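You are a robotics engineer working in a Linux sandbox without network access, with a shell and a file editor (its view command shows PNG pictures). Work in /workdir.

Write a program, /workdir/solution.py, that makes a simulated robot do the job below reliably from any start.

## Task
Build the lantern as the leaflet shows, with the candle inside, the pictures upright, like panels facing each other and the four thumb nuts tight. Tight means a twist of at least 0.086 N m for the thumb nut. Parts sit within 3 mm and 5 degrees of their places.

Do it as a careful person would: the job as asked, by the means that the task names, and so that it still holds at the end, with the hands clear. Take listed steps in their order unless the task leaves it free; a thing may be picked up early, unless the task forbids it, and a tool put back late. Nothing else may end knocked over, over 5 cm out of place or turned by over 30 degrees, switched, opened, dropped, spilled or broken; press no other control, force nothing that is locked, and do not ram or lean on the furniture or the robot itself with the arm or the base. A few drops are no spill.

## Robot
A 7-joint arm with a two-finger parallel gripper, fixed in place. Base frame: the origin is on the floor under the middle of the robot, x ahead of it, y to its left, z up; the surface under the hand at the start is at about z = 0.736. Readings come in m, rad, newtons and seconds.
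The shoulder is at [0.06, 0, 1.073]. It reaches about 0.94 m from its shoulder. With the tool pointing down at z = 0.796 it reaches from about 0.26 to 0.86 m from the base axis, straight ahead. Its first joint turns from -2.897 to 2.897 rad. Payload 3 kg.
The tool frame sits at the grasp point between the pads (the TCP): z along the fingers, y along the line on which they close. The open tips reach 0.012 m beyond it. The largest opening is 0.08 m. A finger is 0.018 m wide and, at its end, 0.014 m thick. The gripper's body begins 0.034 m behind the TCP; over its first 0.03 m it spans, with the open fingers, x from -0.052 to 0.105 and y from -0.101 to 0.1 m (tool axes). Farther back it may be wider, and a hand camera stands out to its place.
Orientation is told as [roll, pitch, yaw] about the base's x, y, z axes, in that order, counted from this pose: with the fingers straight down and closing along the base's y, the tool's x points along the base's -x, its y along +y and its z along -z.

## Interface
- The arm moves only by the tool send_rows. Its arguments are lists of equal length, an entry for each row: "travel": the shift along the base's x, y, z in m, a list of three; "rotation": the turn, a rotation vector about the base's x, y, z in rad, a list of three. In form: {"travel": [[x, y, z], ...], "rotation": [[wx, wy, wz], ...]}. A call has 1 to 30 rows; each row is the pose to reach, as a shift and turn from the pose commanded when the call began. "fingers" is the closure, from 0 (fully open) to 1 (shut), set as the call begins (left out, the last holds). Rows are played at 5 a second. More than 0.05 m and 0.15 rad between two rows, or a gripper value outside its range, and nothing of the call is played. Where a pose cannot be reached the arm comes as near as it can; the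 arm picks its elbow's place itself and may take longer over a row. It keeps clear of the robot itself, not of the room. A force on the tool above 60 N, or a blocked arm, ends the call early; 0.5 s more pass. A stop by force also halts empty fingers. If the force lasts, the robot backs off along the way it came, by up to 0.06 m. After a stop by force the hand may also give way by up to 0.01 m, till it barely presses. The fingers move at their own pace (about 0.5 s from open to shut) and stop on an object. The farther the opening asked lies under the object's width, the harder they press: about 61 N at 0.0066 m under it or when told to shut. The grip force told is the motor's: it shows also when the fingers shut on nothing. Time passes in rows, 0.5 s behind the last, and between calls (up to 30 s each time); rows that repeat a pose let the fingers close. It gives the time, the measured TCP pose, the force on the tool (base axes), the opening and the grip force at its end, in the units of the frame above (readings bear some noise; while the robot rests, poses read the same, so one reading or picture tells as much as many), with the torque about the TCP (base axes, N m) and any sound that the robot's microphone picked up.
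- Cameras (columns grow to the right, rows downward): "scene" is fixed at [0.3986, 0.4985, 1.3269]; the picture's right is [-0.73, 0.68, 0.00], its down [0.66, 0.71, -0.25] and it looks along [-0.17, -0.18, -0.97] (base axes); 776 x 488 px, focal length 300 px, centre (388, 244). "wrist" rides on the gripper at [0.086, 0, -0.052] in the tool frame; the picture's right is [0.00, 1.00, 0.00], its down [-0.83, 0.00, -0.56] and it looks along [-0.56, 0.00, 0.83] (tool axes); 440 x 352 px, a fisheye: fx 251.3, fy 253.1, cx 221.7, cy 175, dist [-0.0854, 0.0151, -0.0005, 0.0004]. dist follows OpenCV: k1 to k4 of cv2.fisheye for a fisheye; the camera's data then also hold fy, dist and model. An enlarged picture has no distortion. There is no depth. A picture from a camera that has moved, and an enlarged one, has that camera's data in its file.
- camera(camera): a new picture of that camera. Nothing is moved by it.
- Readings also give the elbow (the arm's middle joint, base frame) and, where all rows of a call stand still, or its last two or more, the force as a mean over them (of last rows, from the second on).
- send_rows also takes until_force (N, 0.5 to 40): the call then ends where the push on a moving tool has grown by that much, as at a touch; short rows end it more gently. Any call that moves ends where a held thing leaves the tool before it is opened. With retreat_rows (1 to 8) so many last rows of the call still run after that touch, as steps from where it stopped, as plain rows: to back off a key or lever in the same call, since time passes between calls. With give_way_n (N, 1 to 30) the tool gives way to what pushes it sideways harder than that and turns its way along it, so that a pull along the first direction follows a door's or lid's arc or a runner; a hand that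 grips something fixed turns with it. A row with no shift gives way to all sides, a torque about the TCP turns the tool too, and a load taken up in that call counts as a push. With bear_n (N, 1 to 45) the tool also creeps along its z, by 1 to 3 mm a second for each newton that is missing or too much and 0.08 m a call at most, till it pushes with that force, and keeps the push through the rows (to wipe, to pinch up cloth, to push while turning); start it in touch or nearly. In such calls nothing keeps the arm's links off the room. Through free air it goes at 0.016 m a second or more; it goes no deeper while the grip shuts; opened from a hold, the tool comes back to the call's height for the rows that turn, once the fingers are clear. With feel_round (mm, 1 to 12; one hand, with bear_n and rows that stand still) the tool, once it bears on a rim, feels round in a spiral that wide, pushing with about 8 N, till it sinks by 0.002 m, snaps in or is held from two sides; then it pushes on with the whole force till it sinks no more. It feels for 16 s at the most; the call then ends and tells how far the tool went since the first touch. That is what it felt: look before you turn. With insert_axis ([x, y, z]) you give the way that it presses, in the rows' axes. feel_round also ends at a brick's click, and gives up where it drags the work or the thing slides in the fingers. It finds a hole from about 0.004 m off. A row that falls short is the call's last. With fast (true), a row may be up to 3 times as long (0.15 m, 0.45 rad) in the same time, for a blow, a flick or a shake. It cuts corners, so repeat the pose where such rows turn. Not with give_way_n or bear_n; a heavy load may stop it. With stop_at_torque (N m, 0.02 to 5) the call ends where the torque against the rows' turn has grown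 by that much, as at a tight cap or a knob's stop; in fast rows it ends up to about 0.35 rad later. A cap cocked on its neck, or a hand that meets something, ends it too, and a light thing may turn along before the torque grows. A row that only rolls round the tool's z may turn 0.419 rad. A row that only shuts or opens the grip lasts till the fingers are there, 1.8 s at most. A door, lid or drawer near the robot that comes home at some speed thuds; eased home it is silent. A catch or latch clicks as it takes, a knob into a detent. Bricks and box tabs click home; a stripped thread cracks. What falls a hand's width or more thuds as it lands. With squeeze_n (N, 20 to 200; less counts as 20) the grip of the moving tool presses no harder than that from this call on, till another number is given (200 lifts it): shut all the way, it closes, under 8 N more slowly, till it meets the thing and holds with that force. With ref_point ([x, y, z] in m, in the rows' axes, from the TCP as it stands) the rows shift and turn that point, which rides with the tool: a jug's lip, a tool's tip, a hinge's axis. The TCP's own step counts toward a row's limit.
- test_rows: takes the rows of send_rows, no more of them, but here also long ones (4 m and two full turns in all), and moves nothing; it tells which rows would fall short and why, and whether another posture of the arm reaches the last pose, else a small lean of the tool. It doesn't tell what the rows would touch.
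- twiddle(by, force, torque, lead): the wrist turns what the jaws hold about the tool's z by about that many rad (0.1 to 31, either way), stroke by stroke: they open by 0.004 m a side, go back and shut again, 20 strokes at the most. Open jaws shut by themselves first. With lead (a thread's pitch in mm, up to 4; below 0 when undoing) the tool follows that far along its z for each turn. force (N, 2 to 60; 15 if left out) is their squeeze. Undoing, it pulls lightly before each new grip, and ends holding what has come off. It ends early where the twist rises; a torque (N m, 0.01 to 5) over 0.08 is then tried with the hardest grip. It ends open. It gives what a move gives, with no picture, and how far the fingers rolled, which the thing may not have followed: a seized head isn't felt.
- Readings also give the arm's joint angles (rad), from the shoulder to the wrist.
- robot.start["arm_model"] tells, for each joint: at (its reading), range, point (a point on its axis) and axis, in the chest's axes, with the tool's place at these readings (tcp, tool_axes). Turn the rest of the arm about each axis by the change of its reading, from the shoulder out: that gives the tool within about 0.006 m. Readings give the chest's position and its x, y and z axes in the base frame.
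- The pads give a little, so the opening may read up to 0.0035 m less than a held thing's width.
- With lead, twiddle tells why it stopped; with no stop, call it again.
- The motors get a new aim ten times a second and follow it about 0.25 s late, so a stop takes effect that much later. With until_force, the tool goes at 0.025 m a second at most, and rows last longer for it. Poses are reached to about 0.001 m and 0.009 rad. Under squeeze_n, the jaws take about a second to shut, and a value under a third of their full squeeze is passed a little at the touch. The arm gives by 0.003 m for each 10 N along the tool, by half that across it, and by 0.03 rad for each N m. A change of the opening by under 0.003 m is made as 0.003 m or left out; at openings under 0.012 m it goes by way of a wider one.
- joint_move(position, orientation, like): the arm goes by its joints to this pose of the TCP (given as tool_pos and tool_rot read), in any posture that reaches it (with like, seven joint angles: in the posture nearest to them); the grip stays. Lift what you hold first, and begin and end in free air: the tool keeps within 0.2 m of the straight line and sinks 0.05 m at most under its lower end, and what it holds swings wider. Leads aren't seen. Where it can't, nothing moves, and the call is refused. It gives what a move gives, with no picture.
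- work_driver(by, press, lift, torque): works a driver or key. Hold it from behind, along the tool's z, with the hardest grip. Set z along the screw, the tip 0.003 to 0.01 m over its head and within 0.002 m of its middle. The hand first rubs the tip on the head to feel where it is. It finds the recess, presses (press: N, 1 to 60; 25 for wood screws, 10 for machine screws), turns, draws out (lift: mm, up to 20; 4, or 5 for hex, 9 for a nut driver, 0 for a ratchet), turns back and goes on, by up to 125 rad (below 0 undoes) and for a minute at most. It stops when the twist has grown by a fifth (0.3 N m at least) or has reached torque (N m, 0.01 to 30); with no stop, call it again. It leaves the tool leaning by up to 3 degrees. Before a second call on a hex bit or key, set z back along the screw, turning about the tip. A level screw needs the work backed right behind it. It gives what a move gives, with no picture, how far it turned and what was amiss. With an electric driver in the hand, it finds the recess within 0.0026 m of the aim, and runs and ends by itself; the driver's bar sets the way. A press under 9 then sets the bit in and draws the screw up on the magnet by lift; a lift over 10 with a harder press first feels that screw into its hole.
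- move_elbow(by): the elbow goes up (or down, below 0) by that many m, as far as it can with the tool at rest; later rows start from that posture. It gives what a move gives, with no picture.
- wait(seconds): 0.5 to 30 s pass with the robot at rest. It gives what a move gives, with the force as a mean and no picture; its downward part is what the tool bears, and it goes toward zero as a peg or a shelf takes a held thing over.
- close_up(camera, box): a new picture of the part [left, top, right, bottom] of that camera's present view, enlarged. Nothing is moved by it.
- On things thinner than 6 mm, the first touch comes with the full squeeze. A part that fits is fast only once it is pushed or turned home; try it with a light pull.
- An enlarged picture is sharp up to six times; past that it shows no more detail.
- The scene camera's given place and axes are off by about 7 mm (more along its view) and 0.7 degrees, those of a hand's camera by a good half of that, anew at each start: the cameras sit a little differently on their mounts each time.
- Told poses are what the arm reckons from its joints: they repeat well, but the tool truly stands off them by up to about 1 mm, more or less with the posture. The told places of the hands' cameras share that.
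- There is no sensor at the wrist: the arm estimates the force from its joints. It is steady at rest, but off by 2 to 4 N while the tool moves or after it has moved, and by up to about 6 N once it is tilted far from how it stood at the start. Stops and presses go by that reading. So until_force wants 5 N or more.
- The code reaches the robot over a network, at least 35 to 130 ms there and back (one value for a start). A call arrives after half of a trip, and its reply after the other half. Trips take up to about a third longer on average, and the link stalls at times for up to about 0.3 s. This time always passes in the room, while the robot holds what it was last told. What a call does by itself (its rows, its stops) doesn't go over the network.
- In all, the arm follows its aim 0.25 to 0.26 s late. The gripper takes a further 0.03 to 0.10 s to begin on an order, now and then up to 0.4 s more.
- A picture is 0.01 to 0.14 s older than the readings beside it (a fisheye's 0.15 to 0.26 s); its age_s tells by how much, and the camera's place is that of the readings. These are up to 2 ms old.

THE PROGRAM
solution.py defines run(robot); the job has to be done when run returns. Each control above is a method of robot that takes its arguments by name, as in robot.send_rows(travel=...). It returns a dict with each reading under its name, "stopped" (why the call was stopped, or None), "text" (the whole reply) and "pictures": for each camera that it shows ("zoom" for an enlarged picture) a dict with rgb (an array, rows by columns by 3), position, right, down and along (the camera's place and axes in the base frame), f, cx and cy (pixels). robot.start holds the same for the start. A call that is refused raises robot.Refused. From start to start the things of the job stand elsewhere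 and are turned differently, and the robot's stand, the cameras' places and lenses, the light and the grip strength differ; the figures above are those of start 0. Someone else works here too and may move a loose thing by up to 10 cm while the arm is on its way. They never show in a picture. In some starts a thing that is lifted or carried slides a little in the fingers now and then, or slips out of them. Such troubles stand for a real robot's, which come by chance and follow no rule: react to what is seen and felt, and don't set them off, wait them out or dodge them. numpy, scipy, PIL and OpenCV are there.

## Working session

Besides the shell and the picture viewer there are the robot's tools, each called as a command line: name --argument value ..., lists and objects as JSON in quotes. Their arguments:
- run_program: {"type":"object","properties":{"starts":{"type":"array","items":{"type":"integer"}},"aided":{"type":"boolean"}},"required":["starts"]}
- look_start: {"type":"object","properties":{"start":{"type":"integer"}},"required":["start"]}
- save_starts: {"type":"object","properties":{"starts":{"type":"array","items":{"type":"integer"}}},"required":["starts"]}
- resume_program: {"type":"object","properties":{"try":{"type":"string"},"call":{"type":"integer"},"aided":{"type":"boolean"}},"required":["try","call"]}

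Start 0 reads:
time: 0.0
tool_pos: [0.205, 0.4442, 0.995]
tool_rot: [0.0, 0.0, 0.0]
contact_force: [0.0, 0.0, 0.0]
ft_torque: [0.0, 0.0, 0.0]
grip_width: 0.0799
finger_force: 0.0
joint angles: [1.255, -0.138, 0.002, 2.44, 0.0, 0.84, 1.257]
elbow: [0.0718, 0.036, 1.3968]
chest position: [0.0001, -0.0001, 1.0729]
chest axes: [[1.0, 0.0, 0.0], [0.0, 1.0, 0.0], [0.0, 0.0, 1.0]]
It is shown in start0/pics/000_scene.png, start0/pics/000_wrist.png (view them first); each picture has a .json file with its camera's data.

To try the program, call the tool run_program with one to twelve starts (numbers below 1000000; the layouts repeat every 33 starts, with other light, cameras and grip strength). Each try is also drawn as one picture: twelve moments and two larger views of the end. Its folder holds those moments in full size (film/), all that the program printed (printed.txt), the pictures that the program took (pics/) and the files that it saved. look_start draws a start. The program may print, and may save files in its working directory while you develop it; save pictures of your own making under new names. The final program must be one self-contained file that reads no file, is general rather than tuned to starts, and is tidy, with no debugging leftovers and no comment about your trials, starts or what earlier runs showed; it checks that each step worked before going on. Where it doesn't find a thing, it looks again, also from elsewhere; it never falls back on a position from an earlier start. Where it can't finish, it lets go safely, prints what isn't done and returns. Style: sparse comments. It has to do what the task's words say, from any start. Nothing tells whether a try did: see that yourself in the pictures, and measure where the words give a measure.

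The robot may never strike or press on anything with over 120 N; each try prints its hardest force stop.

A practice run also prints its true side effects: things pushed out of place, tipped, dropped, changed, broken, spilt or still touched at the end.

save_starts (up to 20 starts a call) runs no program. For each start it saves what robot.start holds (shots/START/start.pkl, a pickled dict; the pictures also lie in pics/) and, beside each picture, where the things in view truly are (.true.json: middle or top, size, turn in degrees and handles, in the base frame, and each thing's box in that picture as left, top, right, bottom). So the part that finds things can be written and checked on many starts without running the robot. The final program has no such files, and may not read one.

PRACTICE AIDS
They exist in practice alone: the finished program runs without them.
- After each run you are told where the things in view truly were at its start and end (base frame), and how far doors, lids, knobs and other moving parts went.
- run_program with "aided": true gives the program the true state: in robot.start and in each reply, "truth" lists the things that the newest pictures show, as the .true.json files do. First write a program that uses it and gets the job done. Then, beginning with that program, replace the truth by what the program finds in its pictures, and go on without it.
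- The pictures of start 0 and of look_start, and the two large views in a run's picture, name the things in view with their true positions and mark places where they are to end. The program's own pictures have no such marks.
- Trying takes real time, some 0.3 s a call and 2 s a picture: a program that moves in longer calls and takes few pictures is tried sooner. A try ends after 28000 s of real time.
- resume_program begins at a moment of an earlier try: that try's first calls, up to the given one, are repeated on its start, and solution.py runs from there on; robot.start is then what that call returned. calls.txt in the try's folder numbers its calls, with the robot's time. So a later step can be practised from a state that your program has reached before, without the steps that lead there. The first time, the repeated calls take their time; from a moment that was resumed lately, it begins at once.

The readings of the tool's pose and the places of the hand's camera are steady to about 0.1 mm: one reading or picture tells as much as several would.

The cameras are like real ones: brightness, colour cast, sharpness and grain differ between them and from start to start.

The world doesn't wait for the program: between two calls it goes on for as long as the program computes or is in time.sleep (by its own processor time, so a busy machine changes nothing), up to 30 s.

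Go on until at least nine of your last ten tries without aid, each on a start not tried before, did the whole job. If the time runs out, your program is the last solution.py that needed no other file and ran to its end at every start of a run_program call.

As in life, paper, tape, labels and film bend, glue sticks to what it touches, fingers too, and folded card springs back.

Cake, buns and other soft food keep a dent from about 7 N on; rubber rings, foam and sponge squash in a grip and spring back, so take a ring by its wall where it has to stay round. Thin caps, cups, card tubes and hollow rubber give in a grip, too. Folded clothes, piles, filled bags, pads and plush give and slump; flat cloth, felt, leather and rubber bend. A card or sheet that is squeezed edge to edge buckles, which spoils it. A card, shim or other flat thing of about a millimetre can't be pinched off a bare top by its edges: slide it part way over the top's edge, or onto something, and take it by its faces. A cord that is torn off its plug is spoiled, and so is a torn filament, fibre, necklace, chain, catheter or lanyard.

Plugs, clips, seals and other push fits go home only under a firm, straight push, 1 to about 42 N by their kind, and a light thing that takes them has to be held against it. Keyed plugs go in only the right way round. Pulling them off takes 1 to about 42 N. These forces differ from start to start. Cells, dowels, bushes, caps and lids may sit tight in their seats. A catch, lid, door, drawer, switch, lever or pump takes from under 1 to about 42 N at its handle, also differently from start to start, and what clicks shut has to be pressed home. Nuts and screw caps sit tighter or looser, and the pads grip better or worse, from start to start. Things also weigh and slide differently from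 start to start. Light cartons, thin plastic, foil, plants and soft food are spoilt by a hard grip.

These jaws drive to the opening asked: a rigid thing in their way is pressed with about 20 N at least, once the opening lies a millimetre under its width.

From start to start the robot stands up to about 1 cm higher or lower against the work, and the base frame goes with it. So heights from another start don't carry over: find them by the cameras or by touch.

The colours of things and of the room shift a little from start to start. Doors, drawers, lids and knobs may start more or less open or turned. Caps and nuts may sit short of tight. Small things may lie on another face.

```bash
cd /workdir; ls -laR . | head -50; cat start0/pics/*.json; nproc; free -g; python3 -c "import cv2, scipy, numpy; print(cv2.__version__, scipy.__version__, numpy.__version__)"; pip list 2>/dev/null
```

```text
.:
total 16
drwxr-xr-x  4 agent agent 4096 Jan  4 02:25 .
drwxr-xr-x 22 root  root  4096 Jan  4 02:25 ..
drwxr-xr-x  2 agent agent 4096 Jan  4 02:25 pics
drwxr-xr-x  3 agent agent 4096 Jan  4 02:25 start0

./pics:
total 8
drwxr-xr-x 2 agent agent 4096 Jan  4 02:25 .
drwxr-xr-x 4 agent agent 4096 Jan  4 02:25 ..

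./start0:
total 12
drwxr-xr-x 3 agent agent 4096 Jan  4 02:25 .
drwxr-xr-x 4 agent agent 4096 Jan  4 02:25 ..
drwxr-xr-x 2 agent agent 4096 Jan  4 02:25 pics

./start0/pics:
total 756
drwxr-xr-x 2 agent agent   4096 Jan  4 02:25 .
drwxr-xr-x 3 agent agent   4096 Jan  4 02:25 ..
-rw-r--r-- 1 agent agent    198 Jan  1  1970 000_scene.json
-rw-r--r-- 1 agent agent 540960 Jan  1  1970 000_scene.png
-rw-r--r-- 1 agent agent    273 Jan  1  1970 000_wrist.json
-rw-r--r-- 1 agent agent 210673 Jan  1  1970 000_wrist.png
{"position": [0.3986, 0.4985, 1.3269], "right": [-0.7326, 0.6807, 0.0], "down": [0.6592, 0.7094, -0.2494], "along": [-0.1698, -0.1827, -0.9684], "f": 299.5, "cx": 388.0, "cy": 244.0, "age_s": 0.102}{"position": [0.1187, 0.4438, 1.0478], "right": [0.0012, 1.0, -0.0003], "down": [0.8271, -0.0009, 0.5621], "along": [0.5621, -0.0009, -0.8271], "f": 251.3, "cx": 221.7, "cy": 175.0, "fy": 253.1, "dist": [-0.0854, 0.0151, -0.0005, 0.0004], "model": "fisheye", "age_s": 0.22}2
               total        used        free      shared  buff/cache   available
Mem:               3           0           3           0           0           3
Swap:              0           0           0
4.12.0 1.16.1 2.3.5
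```

View /workdir/start0/pics/000_scene.png

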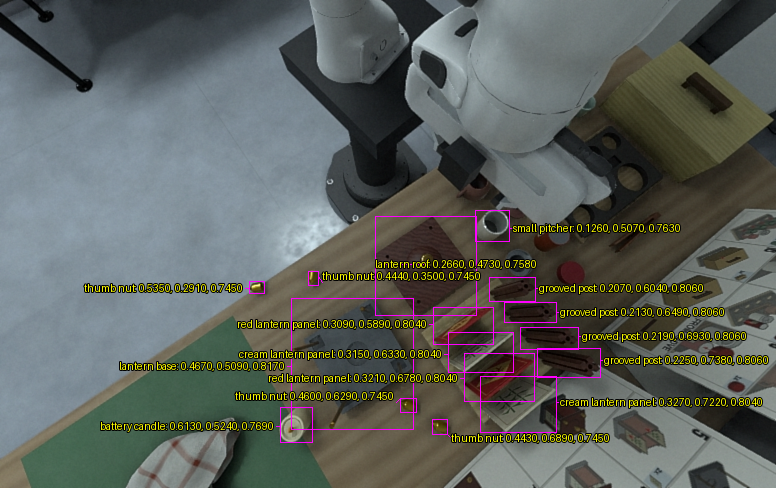

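View /workdir/start0/pics/000_wrist.png

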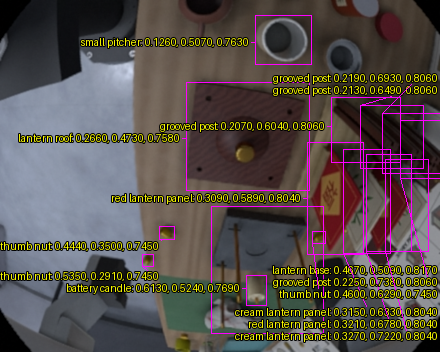

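save_starts --starts '[0,1,2,3,4,5,6,7,8,9,10,11]'

```text
shots/0: start.pkl, pics/000_scene.true.json, pics/000_wrist.true.json
shots/1: start.pkl, pics/000_scene.true.json, pics/000_wrist.true.json
shots/2: start.pkl, pics/000_scene.true.json, pics/000_wrist.true.json
shots/3: start.pkl, pics/000_scene.true.json, pics/000_wrist.true.json
shots/4: start.pkl, pics/000_scene.true.json, pics/000_wrist.true.json
shots/5: start.pkl, pics/000_scene.true.json, pics/000_wrist.true.json
shots/6: start.pkl, pics/000_scene.true.json, pics/000_wrist.true.json
shots/7: start.pkl, pics/000_scene.true.json, pics/000_wrist.true.json
shots/8: start.pkl, pics/000_scene.true.json, pics/000_wrist.true.json
shots/9: start.pkl, pics/000_scene.true.json, pics/000_wrist.true.json
shots/10: start.pkl, pics/000_scene.true.json, pics/000_wrist.true.json
shots/11: start.pkl, pics/000_scene.true.json, pics/000_wrist.true.json
```

look_start --start 1

```text
time: 0.0
tool_pos: [0.4, 0.392, 0.9969]
tool_rot: [0.0, 0.0, 0.0]
contact_force: [0.0, 0.0, 0.0]
ft_torque: [0.0, 0.0, 0.0]
grip_width: 0.0801
finger_force: 0.0
joint angles: [0.855, 0.005, 0.002, 2.267, 0.0, 0.869, 0.857]
elbow: [0.115, 0.063, 1.389]
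chest position: [-0.0001, -0.0001, 1.0731]
chest axes: [[1.0, 0.0, 0.0], [0.0, 1.0, 0.0], [0.0, 0.0, 1.0]]
pictures: runs/002_start1/pics/000_scene.png, runs/002_start1/pics/000_wrist.png
```

```bash
cd /workdir; cat shots/0/pics/000_scene.true.json; echo; ls -R shots/0 runs; python3 -c "
import pickle
s=pickle.load(open('shots/0/start.pkl','rb'))
for k,v in s.items():
    if k!='pictures': print(k,':',v)
for c,p in s['pictures'].items():
    print(c,{k:(v if k!='rgb' else v.shape) for k,v in p.items()})
"
```

```text
{"time_s": 0.0, "things": [{"name": "lantern base", "centre": [0.467, 0.509, 0.817], "size": [0.14, 0.14, 0.162], "yaw": -11.0, "tilt": 0, "foot_top_z": [0.736, 0.898], "box": [291, 298, 413, 429]}, {"name": "battery candle", "centre": [0.613, 0.524, 0.769], "size": [0.038, 0.038, 0.066], "yaw": 157.0, "tilt": 0, "foot_top_z": [0.736, 0.802], "box": [280, 407, 312, 442]}, {"name": "lantern roof", "centre": [0.266, 0.473, 0.758], "size": [0.14, 0.14, 0.045], "yaw": -8.0, "tilt": 0, "foot_top_z": [0.736, 0.781], "box": [375, 216, 476, 315]}, {"name": "grooved post", "centre": [0.207, 0.604, 0.806], "size": [0.02, 0.02, 0.125], "yaw": -8.0, "tilt": 0, "foot_top_z": [0.744, 0.869], "box": [489, 277, 535, 301]}, {"name": "red lantern panel", "centre": [0.309, 0.589, 0.804], "size": [0.09, 0.003, 0.12], "yaw": -8.0, "tilt": 2, "foot_top_z": [0.744, 0.864], "box": [433, 307, 493, 344]}, {"name": "grooved post", "centre": [0.213, 0.649, 0.806], "size": [0.02, 0.02, 0.125], "yaw": -8.0, "tilt": 0, "foot_top_z": [0.744, 0.869], "box": [504, 302, 556, 322]}, {"name": "cream lantern panel", "centre": [0.315, 0.633, 0.804], "size": [0.09, 0.003, 0.12], "yaw": -8.0, "tilt": 2, "foot_top_z": [0.744, 0.864], "box": [448, 332, 513, 372]}, {"name": "grooved post", "centre":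 [0.219, 0.693, 0.806], "size": [0.02, 0.02, 0.125], "yaw": -8.0, "tilt": 0, "foot_top_z": [0.744, 0.869], "box": [520, 327, 578, 349]}, {"name": "red lantern panel", "centre": [0.321, 0.678, 0.804], "size": [0.09, 0.003, 0.12], "yaw": -8.0, "tilt": 2, "foot_top_z": [0.744, 0.864], "box": [464, 353, 534, 401]}, {"name": "grooved post", "centre": [0.225, 0.738, 0.806], "size": [0.02, 0.02, 0.125], "yaw": -8.0, "tilt": 0, "foot_top_z": [0.744, 0.869], "box": [537, 348, 600, 377]}, {"name": "cream lantern panel", "centre": [0.327, 0.722, 0.804], "size": [0.09, 0.003, 0.12], "yaw": -8.0, "tilt": 2, "foot_top_z": [0.744, 0.864], "box": [480, 376, 556, 432]}, {"name": "thumb nut", "centre": [0.444, 0.35, 0.745], "size": [0.018, 0.018, 0.024], "yaw": 43.0, "tilt": 90, "foot_top_z": [0.736, 0.754], "box": [308, 271, 318, 285]}, {"name": "thumb nut", "centre": [0.443, 0.689, 0.745], "size": [0.018, 0.018, 0.024], "yaw": -63.0, "tilt": 90, "foot_top_z": [0.736, 0.754], "box": [432, 419, 447, 434]}, {"name": "thumb nut", "centre": [0.535, 0.291, 0.745], "size": [0.018, 0.018, 0.024], "yaw": -29.0, "tilt": 90, "foot_top_z": [0.736, 0.754], "box": [249, 281, 264, 293]}, {"name": "thumb nut", "centre": [0.46, 0.629, 0.745], "size": [0.018, 0.018, 0.024], "yaw": -61.0, "tilt": 90, "foot_top_z": [0.736, 0.754], "box": [400, 398, 416, 412]}, {"name": "small pitcher", "centre": [0.126, 0.507, 0.763], "size": [0.047, 0.046, 0.055], "yaw": -7.0, "tilt": 0, "foot_top_z": [0.736, 0.791], "box": [475, 210, 509, 241]}]}
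runs:
002_start1

runs/002_start1:
pics

runs/002_start1/pics:
000_scene.json
000_scene.png
000_wrist.json
000_wrist.png

shots/0:
pics
start.pkl

shots/0/pics:
000_scene.json
000_scene.png
000_scene.true.json
000_wrist.json
000_wrist.png
000_wrist.true.json
stopped : None
text : time: 0.0
tool_pos: [0.205, 0.4442, 0.995]
tool_rot: [0.0, 0.0, 0.0]
contact_force: [0.0, 0.0, 0.0]
ft_torque: [0.0, 0.0, 0.0]
grip_width: 0.0799
finger_force: 0.0
joint angles: [1.255, -0.138, 0.002, 2.44, 0.0, 0.84, 1.257]
elbow: [0.0718, 0.036, 1.3968]
chest position: [0.0001, -0.0001, 1.0729]
chest axes: [[1.0, 0.0, 0.0], [0.0, 1.0, 0.0], [0.0, 0.0, 1.0]]
time : 0.0
tool_pos : [0.205, 0.4442, 0.995]
tool_rot : [0.0, 0.0, 0.0]
contact_force : [0.0, 0.0, 0.0]
ft_torque : [0.0, 0.0, 0.0]
grip_width : 0.0799
finger_force : 0.0
joint angles : [1.255, -0.138, 0.002, 2.44, 0.0, 0.84, 1.257]
elbow : [0.0718, 0.036, 1.3968]
chest position : [0.0001, -0.0001, 1.0729]
chest axes : [[1.0, 0.0, 0.0], [0.0, 1.0, 0.0], [0.0, 0.0, 1.0]]
arm_model : {'at': [1.25437, -0.1384, 0.00122, 2.44067, 0.0, 0.8395, 1.25594], 'range': [[-2.86234, 2.86234], [-1.72788, 1.72788], [-2.86234, 2.86234], [0.10472, 3.03687], [-2.86234, 2.86234], [-0.57596, 3.12414], [-3.64774, 2.07694]], 'point': [[0.06, 0.0, 0.0], [0.06, 0.0, 0.0], [0.0464, -0.0414, 0.313], [0.0718, 0.0363, 0.3244], [0.1775, 0.3603, 0.1292], [0.1775, 0.3603, 0.1292], [0.2048, 0.444, 0.0222]], 'axis': [[0.0, 0.0, 1.0], [-0.9504, 0.3111, 0.0], [-0.0429, -0.1311, 0.9904], [-0.9507, 0.31, -0.0002], [0.2308, 0.7075, -0.668], [-0.9507, 0.31, -0.0001], [0.0001, -0.0002, -1.0]], 'slides': [False, False, False, False, False, False, False], 'tcp': [0.2048, 0.444, -0.0778], 'tool_axes': [[-1.0, 0.0003, -0.0001], [0.0003, 1.0, -0.0002], [0.0001, -0.0002, -1.0]]}
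scene {'position': array([0.3986, 0.4985, 1.3269]), 'right': array([-0.7326,  0.6807,  0.    ]), 'down': array([ 0.6592,  0.7094, -0.2494]), 'along': array([-0.1698, -0.1827, -0.9684]), 'f': 299.5, 'cx': 388.0, 'cy': 244.0, 'age_s': 0.102, 'rgb': (488, 776, 3)}
wrist {'position': array([0.1187, 0.4438, 1.0478]), 'right': array([ 1.2e-03,  1.0e+00, -3.0e-04]), 'down': array([ 0.8271, -0.0009,  0.5621]), 'along': array([ 0.5621, -0.0009, -0.8271]), 'f': 251.3, 'cx': 221.7, 'cy': 175.0, 'fy': 253.1, 'dist': array([-0.0854,  0.0151, -0.0005,  0.0004]), 'model': 'fisheye', 'age_s': 0.22, 'rgb': (352, 440, 3)}
```

View /workdir/runs/002_start1/pics/000_scene.png

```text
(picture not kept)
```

View /workdir/shots/0/pics/000_scene.png

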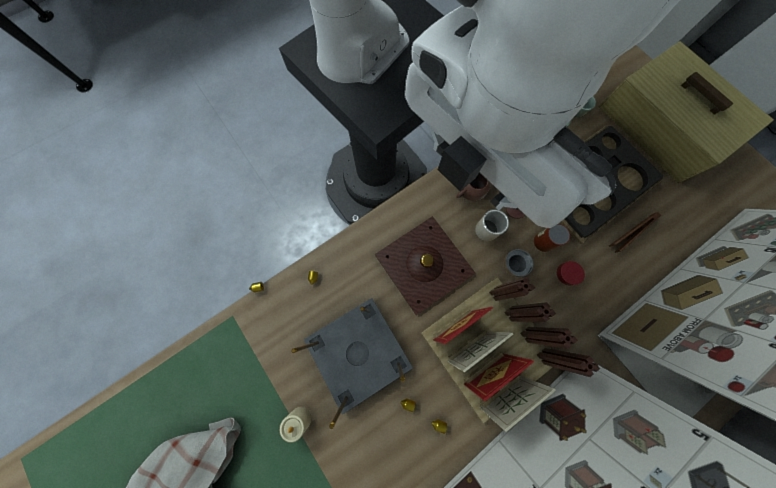

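save_starts --starts '[12,13,14,15,16,17,18,19,20,21,22,23,24,25,26,27,28,29,30,31]'

```text
shots/12: start.pkl, pics/000_scene.true.json, pics/000_wrist.true.json
shots/13: start.pkl, pics/000_scene.true.json, pics/000_wrist.true.json
shots/14: start.pkl, pics/000_scene.true.json, pics/000_wrist.true.json
shots/15: start.pkl, pics/000_scene.true.json, pics/000_wrist.true.json
shots/16: start.pkl, pics/000_scene.true.json, pics/000_wrist.true.json
shots/17: start.pkl, pics/000_scene.true.json, pics/000_wrist.true.json
shots/18: start.pkl, pics/000_scene.true.json, pics/000_wrist.true.json
shots/19: start.pkl, pics/000_scene.true.json, pics/000_wrist.true.json
shots/20: start.pkl, pics/000_scene.true.json, pics/000_wrist.true.json
shots/21: start.pkl, pics/000_scene.true.json, pics/000_wrist.true.json
shots/22: start.pkl, pics/000_scene.true.json, pics/000_wrist.true.json
shots/23: start.pkl, pics/000_scene.true.json, pics/000_wrist.true.json
shots/24: start.pkl, pics/000_scene.true.json, pics/000_wrist.true.json
shots/25: start.pkl, pics/000_scene.true.json, pics/000_wrist.true.json
shots/26: start.pkl, pics/000_scene.true.json, pics/000_wrist.true.json
shots/27: start.pkl, pics/000_scene.true.json, pics/000_wrist.true.json
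shots/28: start.pkl, pics/000_scene.true.json, pics/000_wrist.true.json
shots/29: start.pkl, pics/000_scene.true.json, pics/000_wrist.true.json
shots/30: start.pkl, pics/000_scene.true.json, pics/000_wrist.true.json
shots/31: start.pkl, pics/000_scene.true.json, pics/000_wrist.true.json
```

save_starts --starts '[32,33,34,35]'

```text
shots/32: start.pkl, pics/000_scene.true.json, pics/000_wrist.true.json
shots/33: start.pkl, pics/000_scene.true.json, pics/000_wrist.true.json
shots/34: start.pkl, pics/000_scene.true.json, pics/000_wrist.true.json
shots/35: start.pkl, pics/000_scene.true.json, pics/000_wrist.true.json
```

```bash
cd /workdir; mkdir -p dev v; cat > dev/mont.py <<'E'
import cv2, numpy as np, sys
def mont(ims, cols, out, scale=1.0, labels=None):
    ims=[cv2.imread(i) if isinstance(i,str) else i for i in ims]
    ims=[cv2.resize(i,None,fx=scale,fy=scale,interpolation=cv2.INTER_AREA if scale<1 else cv2.INTER_CUBIC) for i in ims]
    h=max(i.shape[0] for i in ims); w=max(i.shape[1] for i in ims)
    rows=(len(ims)+cols-1)//cols
    M=np.zeros((rows*h,cols*w,3),np.uint8)
    for k,i in enumerate(ims):
        if i.ndim==2: i=cv2.cvtColor(i,cv2.COLOR_GRAY2BGR)
        i=i.copy()
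        if labels: cv2.putText(i,str(labels[k]),(4,16),0,0.55,(0,255,255),2)
        M[k//cols*h:k//cols*h+i.shape[0],k%cols*w:k%cols*w+i.shape[1]]=i
    cv2.imwrite(out,M)
if __name__=='__main__':
    mont(sys.argv[4:],int(sys.argv[2]),sys.argv[1],float(sys.argv[3]),[s.split('/')[-1][:-4] for s in sys.argv[4:]])
E
python3 -c "
import sys; sys.path.insert(0,'dev')
from mont import *
for j in range(3):
    r=range(j*12,j*12+12)
    mont([f'shots/{i}/pics/000_scene.png' for i in r],3,f'v/sc{j}.png',0.8,list(r))
import pickle, json
for i in range(36):
    s=pickle.load(open(f'shots/{i}/start.pkl','rb'))
    p=s['pictures']['scene']
    t=json.load(open(f'shots/{i}/pics/000_scene.true.json'))['things']
    b=[x for x in t if x['name']=='lantern base']
    print(i,s['tool_pos'],s['tool_rot'],p['position'],p['along'].round(2),p['f'],len(t),b and (b[0]['centre'],b[0]['yaw'],b[0]['size']))
"
```

```text
0 [0.205, 0.4442, 0.995] [0.0, 0.0, 0.0] [0.3986 0.4985 1.3269] [-0.17 -0.18 -0.97] 299.5 16 ([0.467, 0.509, 0.817], -11.0, [0.14, 0.14, 0.162])
1 [0.4, 0.392, 0.9969] [0.0, 0.0, 0.0] [ 0.0569 -0.4963  1.3439] [ 0.85  0.45 -0.28] 378.6 16 ([0.693, 0.226, 0.828], -50.0, [0.14, 0.14, 0.162])
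2 [0.2129, 0.3992, 1.0682] [0.0, 0.0, 0.0] [0.3986 0.648  1.4938] [-0.18 -0.24 -0.95] 339.5 16 ([0.52, 0.481, 0.823], 6.0, [0.14, 0.14, 0.162])
3 [0.4549, 0.1694, 1.0081] [0.0, 0.0, 0.0] [0.0529 0.646  1.3234] [ 0.35 -0.5  -0.79] 314.9 15 ([0.518, 0.504, 0.812], 103.0, [0.14, 0.14, 0.162])
4 [0.3809, -0.1825, 1.0099] [0.0, 0.0, 0.0] [ 0.3996 -0.6463  1.3364] [-0.05  0.45 -0.89] 279.6 16 ([0.428, -0.64, 0.825], 104.0, [0.14, 0.14, 0.162])
5 [0.114, 0.5196, 1.0188] [0.002, 0.0, 0.0] [0.2191 0.4989 1.3217] [-0.11 -0.13 -0.99] 268.1 16 ([0.649, 0.301, 0.811], 37.0, [0.14, 0.14, 0.162])
6 [0.2343, -0.4479, 1.0323] [0.0, 0.0, 0.0] [ 0.4002 -0.4995  1.4977] [ 0.02  0.06 -1.  ] 340.8 16 ([0.435, -0.742, 0.828], -14.0, [0.14, 0.14, 0.162])
7 [-0.0171, 0.4288, 1.0217] [0.002, -0.002, 0.002] [ 0.2161 -0.4954  1.4919] [-0.48  0.57 -0.67] 304.0 16 ([0.498, 0.49, 0.819], -36.0, [0.14, 0.14, 0.162])
8 [0.2744, 0.3817, 1.0065] [0.0, 0.0, 0.002] [ 0.2181 -0.6439  1.3257] [-0.24  0.75 -0.62] 332.6 16 ([0.568, 0.453, 0.812], 141.0, [0.14, 0.14, 0.162])
9 [0.1474, 0.4379, 1.0086] [0.0, 0.0, -0.002] [0.3984 0.4972 1.5005] [-0.2  -0.34 -0.92] 272.6 16 ([0.675, 0.522, 0.83], -5.0, [0.14, 0.14, 0.162])
10 [0.4225, 0.122, 1.0501] [0.0, -0.002, 0.0] [0.3996 0.4975 1.4922] [-0.04 -0.3  -0.95] 298.3 16 ([0.563, 0.517, 0.822], 2.0, [0.14, 0.14, 0.162])
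11 [0.2725, 0.395, 0.9988] [0.0, 0.0, 0.0] [ 0.3967 -0.6447  1.4875] [-0.41  0.64 -0.65] 290.4 16 ([0.631, 0.538, 0.815], 25.0, [0.14, 0.14, 0.162])
12 [0.0909, 0.4375, 1.105] [0.002, 0.002, 0.0] [0.2209 0.4982 1.5014] [ 0.1  -0.22 -0.97] 334.0 16 ([0.644, 0.466, 0.831], -8.0, [0.14, 0.14, 0.162])
13 [0.1126, 0.395, 1.0493] [0.0, 0.0, 0.0] [0.2196 0.6459 1.3411] [-0.05 -0.51 -0.86] 260.0 16 ([0.619, 0.612, 0.83], 172.0, [0.14, 0.14, 0.162])
14 [0.4161, 0.2496, 1.0842] [0.0, 0.0, 0.0] [0.2241 0.4989 1.4915] [ 0.51 -0.13 -0.85] 353.7 16 ([0.573, 0.616, 0.82], 2.0, [0.14, 0.14, 0.162])
15 [0.3965, 0.3954, 1.0382] [0.002, 0.0, 0.0] [ 0.224  -0.4932  1.3456] [ 0.49  0.82 -0.29] 332.0 16 ([0.718, 0.406, 0.83], -25.0, [0.14, 0.14, 0.162])
16 [0.3608, 0.4274, 1.0183] [-0.002, 0.002, 0.0] [0.2224 0.6486 1.4986] [ 0.29 -0.17 -0.94] 397.7 16 ([0.671, 0.61, 0.828], -14.0, [0.14, 0.14, 0.162])
17 [0.4489, 0.1798, 1.0758] [0.0, 0.0, 0.0] [0.4013 0.4962 1.3236] [ 0.16 -0.47 -0.87] 260.0 16 ([0.675, 0.397, 0.812], 154.0, [0.14, 0.14, 0.162])
18 [0.018, 0.5305, 1.0831] [0.0, 0.002, -0.002] [0.3978 0.5017 1.4881] [-0.27  0.21 -0.94] 320.4 16 ([0.449, 0.49, 0.817], -24.0, [0.14, 0.14, 0.162])
19 [0.1724, 0.3578, 1.0923] [0.0, 0.0, 0.0] [0.3979 0.5016 1.4923] [-0.26  0.2  -0.94] 264.4 16 ([0.47, 0.443, 0.822], -104.0, [0.14, 0.14, 0.162])
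20 [0.4407, -0.2539, 1.0738] [0.002, -0.002, 0.0] [ 0.4004 -0.6483  1.4953] [ 0.05  0.21 -0.98] 270.2 16 ([0.433, -0.723, 0.825], -98.0, [0.14, 0.14, 0.162])
21 [0.3398, -0.4322, 0.9874] [0.0, 0.0, 0.0] [0.052  0.4942 1.4851] [ 0.25 -0.72 -0.65] 386.8 16 ([0.574, -0.431, 0.812], -86.0, [0.14, 0.14, 0.162])
22 [0.2601, 0.4404, 1.0168] [-0.002, 0.002, 0.0] [0.3964 0.6496 1.3366] [-0.44 -0.05 -0.9 ] 386.5 16 ([0.285, 0.495, 0.826], -37.0, [0.14, 0.14, 0.162])
23 [0.3914, 0.1245, 1.0838] [0.0, 0.0, 0.0] [0.2259 0.6467 1.3283] [ 0.72 -0.41 -0.56] 299.0 15 ([0.586, 0.225, 0.815], -57.0, [0.14, 0.14, 0.162])
24 [0.3954, 0.3963, 1.0094] [0.0, 0.0, 0.001] [0.4026 0.6495 1.4975] [ 0.31 -0.06 -0.95] 322.0 16 ([0.632, 0.457, 0.827], 166.0, [0.14, 0.14, 0.162])
25 [0.4385, 0.2079, 1.0451] [0.0, 0.0, -0.002] [0.4039 0.6469 1.487 ] [ 0.49 -0.38 -0.78] 301.0 16 ([0.583, 0.112, 0.815], -76.0, [0.14, 0.14, 0.162])
26 [0.1648, 0.4262, 1.0826] [0.0, 0.0, 0.0] [0.2203 0.501  1.3216] [ 0.03  0.11 -0.99] 260.0 16 ([0.599, 0.592, 0.811], -146.0, [0.14, 0.14, 0.162])
27 [0.1603, 0.3738, 1.006] [0.0, 0.0, 0.0] [0.2252 0.6481 1.4921] [ 0.63 -0.23 -0.74] 292.2 16 ([0.577, 0.315, 0.82], -49.0, [0.14, 0.14, 0.162])
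28 [0.2436, 0.353, 1.0074] [0.0, 0.0, 0.0] [0.3978 0.4993 1.3367] [-0.27 -0.08 -0.96] 392.5 16 ([0.356, 0.501, 0.826], -32.0, [0.14, 0.14, 0.162])
29 [0.4083, 0.383, 0.9907] [0.0, 0.0, 0.0] [0.4001 0.6472 1.3361] [ 0.01 -0.35 -0.94] 360.4 16 ([0.623, 0.511, 0.825], -2.0, [0.14, 0.14, 0.162])
30 [0.4554, -0.1672, 1.0332] [0.0, 0.0, 0.0] [ 0.2232 -0.4995  1.4975] [ 0.4   0.06 -0.92] 340.3 16 ([0.631, -0.662, 0.827], -75.0, [0.14, 0.14, 0.162])
31 [0.0676, 0.4585, 1.0184] [0.0, 0.0, 0.0] [0.22   0.4986 1.4986] [ 0.   -0.16 -0.99] 390.5 16 ([0.514, 0.653, 0.828], -6.0, [0.14, 0.14, 0.162])
32 [0.3598, 0.165, 1.0501] [0.0, 0.0, 0.002] [0.2245 0.5013 1.4935] [ 0.56  0.17 -0.81] 286.7 16 ([0.76, 0.298, 0.822], -120.0, [0.14, 0.14, 0.162])
33 [-0.0285, 0.3747, 1.0144] [0.0, 0.0, 0.0] [0.2204 0.5026 1.4871] [ 0.05  0.31 -0.95] 260.0 16 ([0.467, 0.509, 0.817], -11.0, [0.14, 0.14, 0.162])
34 [0.4162, 0.3265, 1.0816] [0.0, 0.0, 0.0] [0.0561 0.6482 1.3411] [ 0.76 -0.22 -0.61] 318.5 16 ([0.693, 0.226, 0.828], -50.0, [0.14, 0.14, 0.162])
35 [0.4389, 0.2069, 1.0208] [0.0, 0.0, 0.0] [0.055  0.498  1.3354] [ 0.61 -0.24 -0.75] 330.9 16 ([0.52, 0.481, 0.823], 6.0, [0.14, 0.14, 0.162])
```

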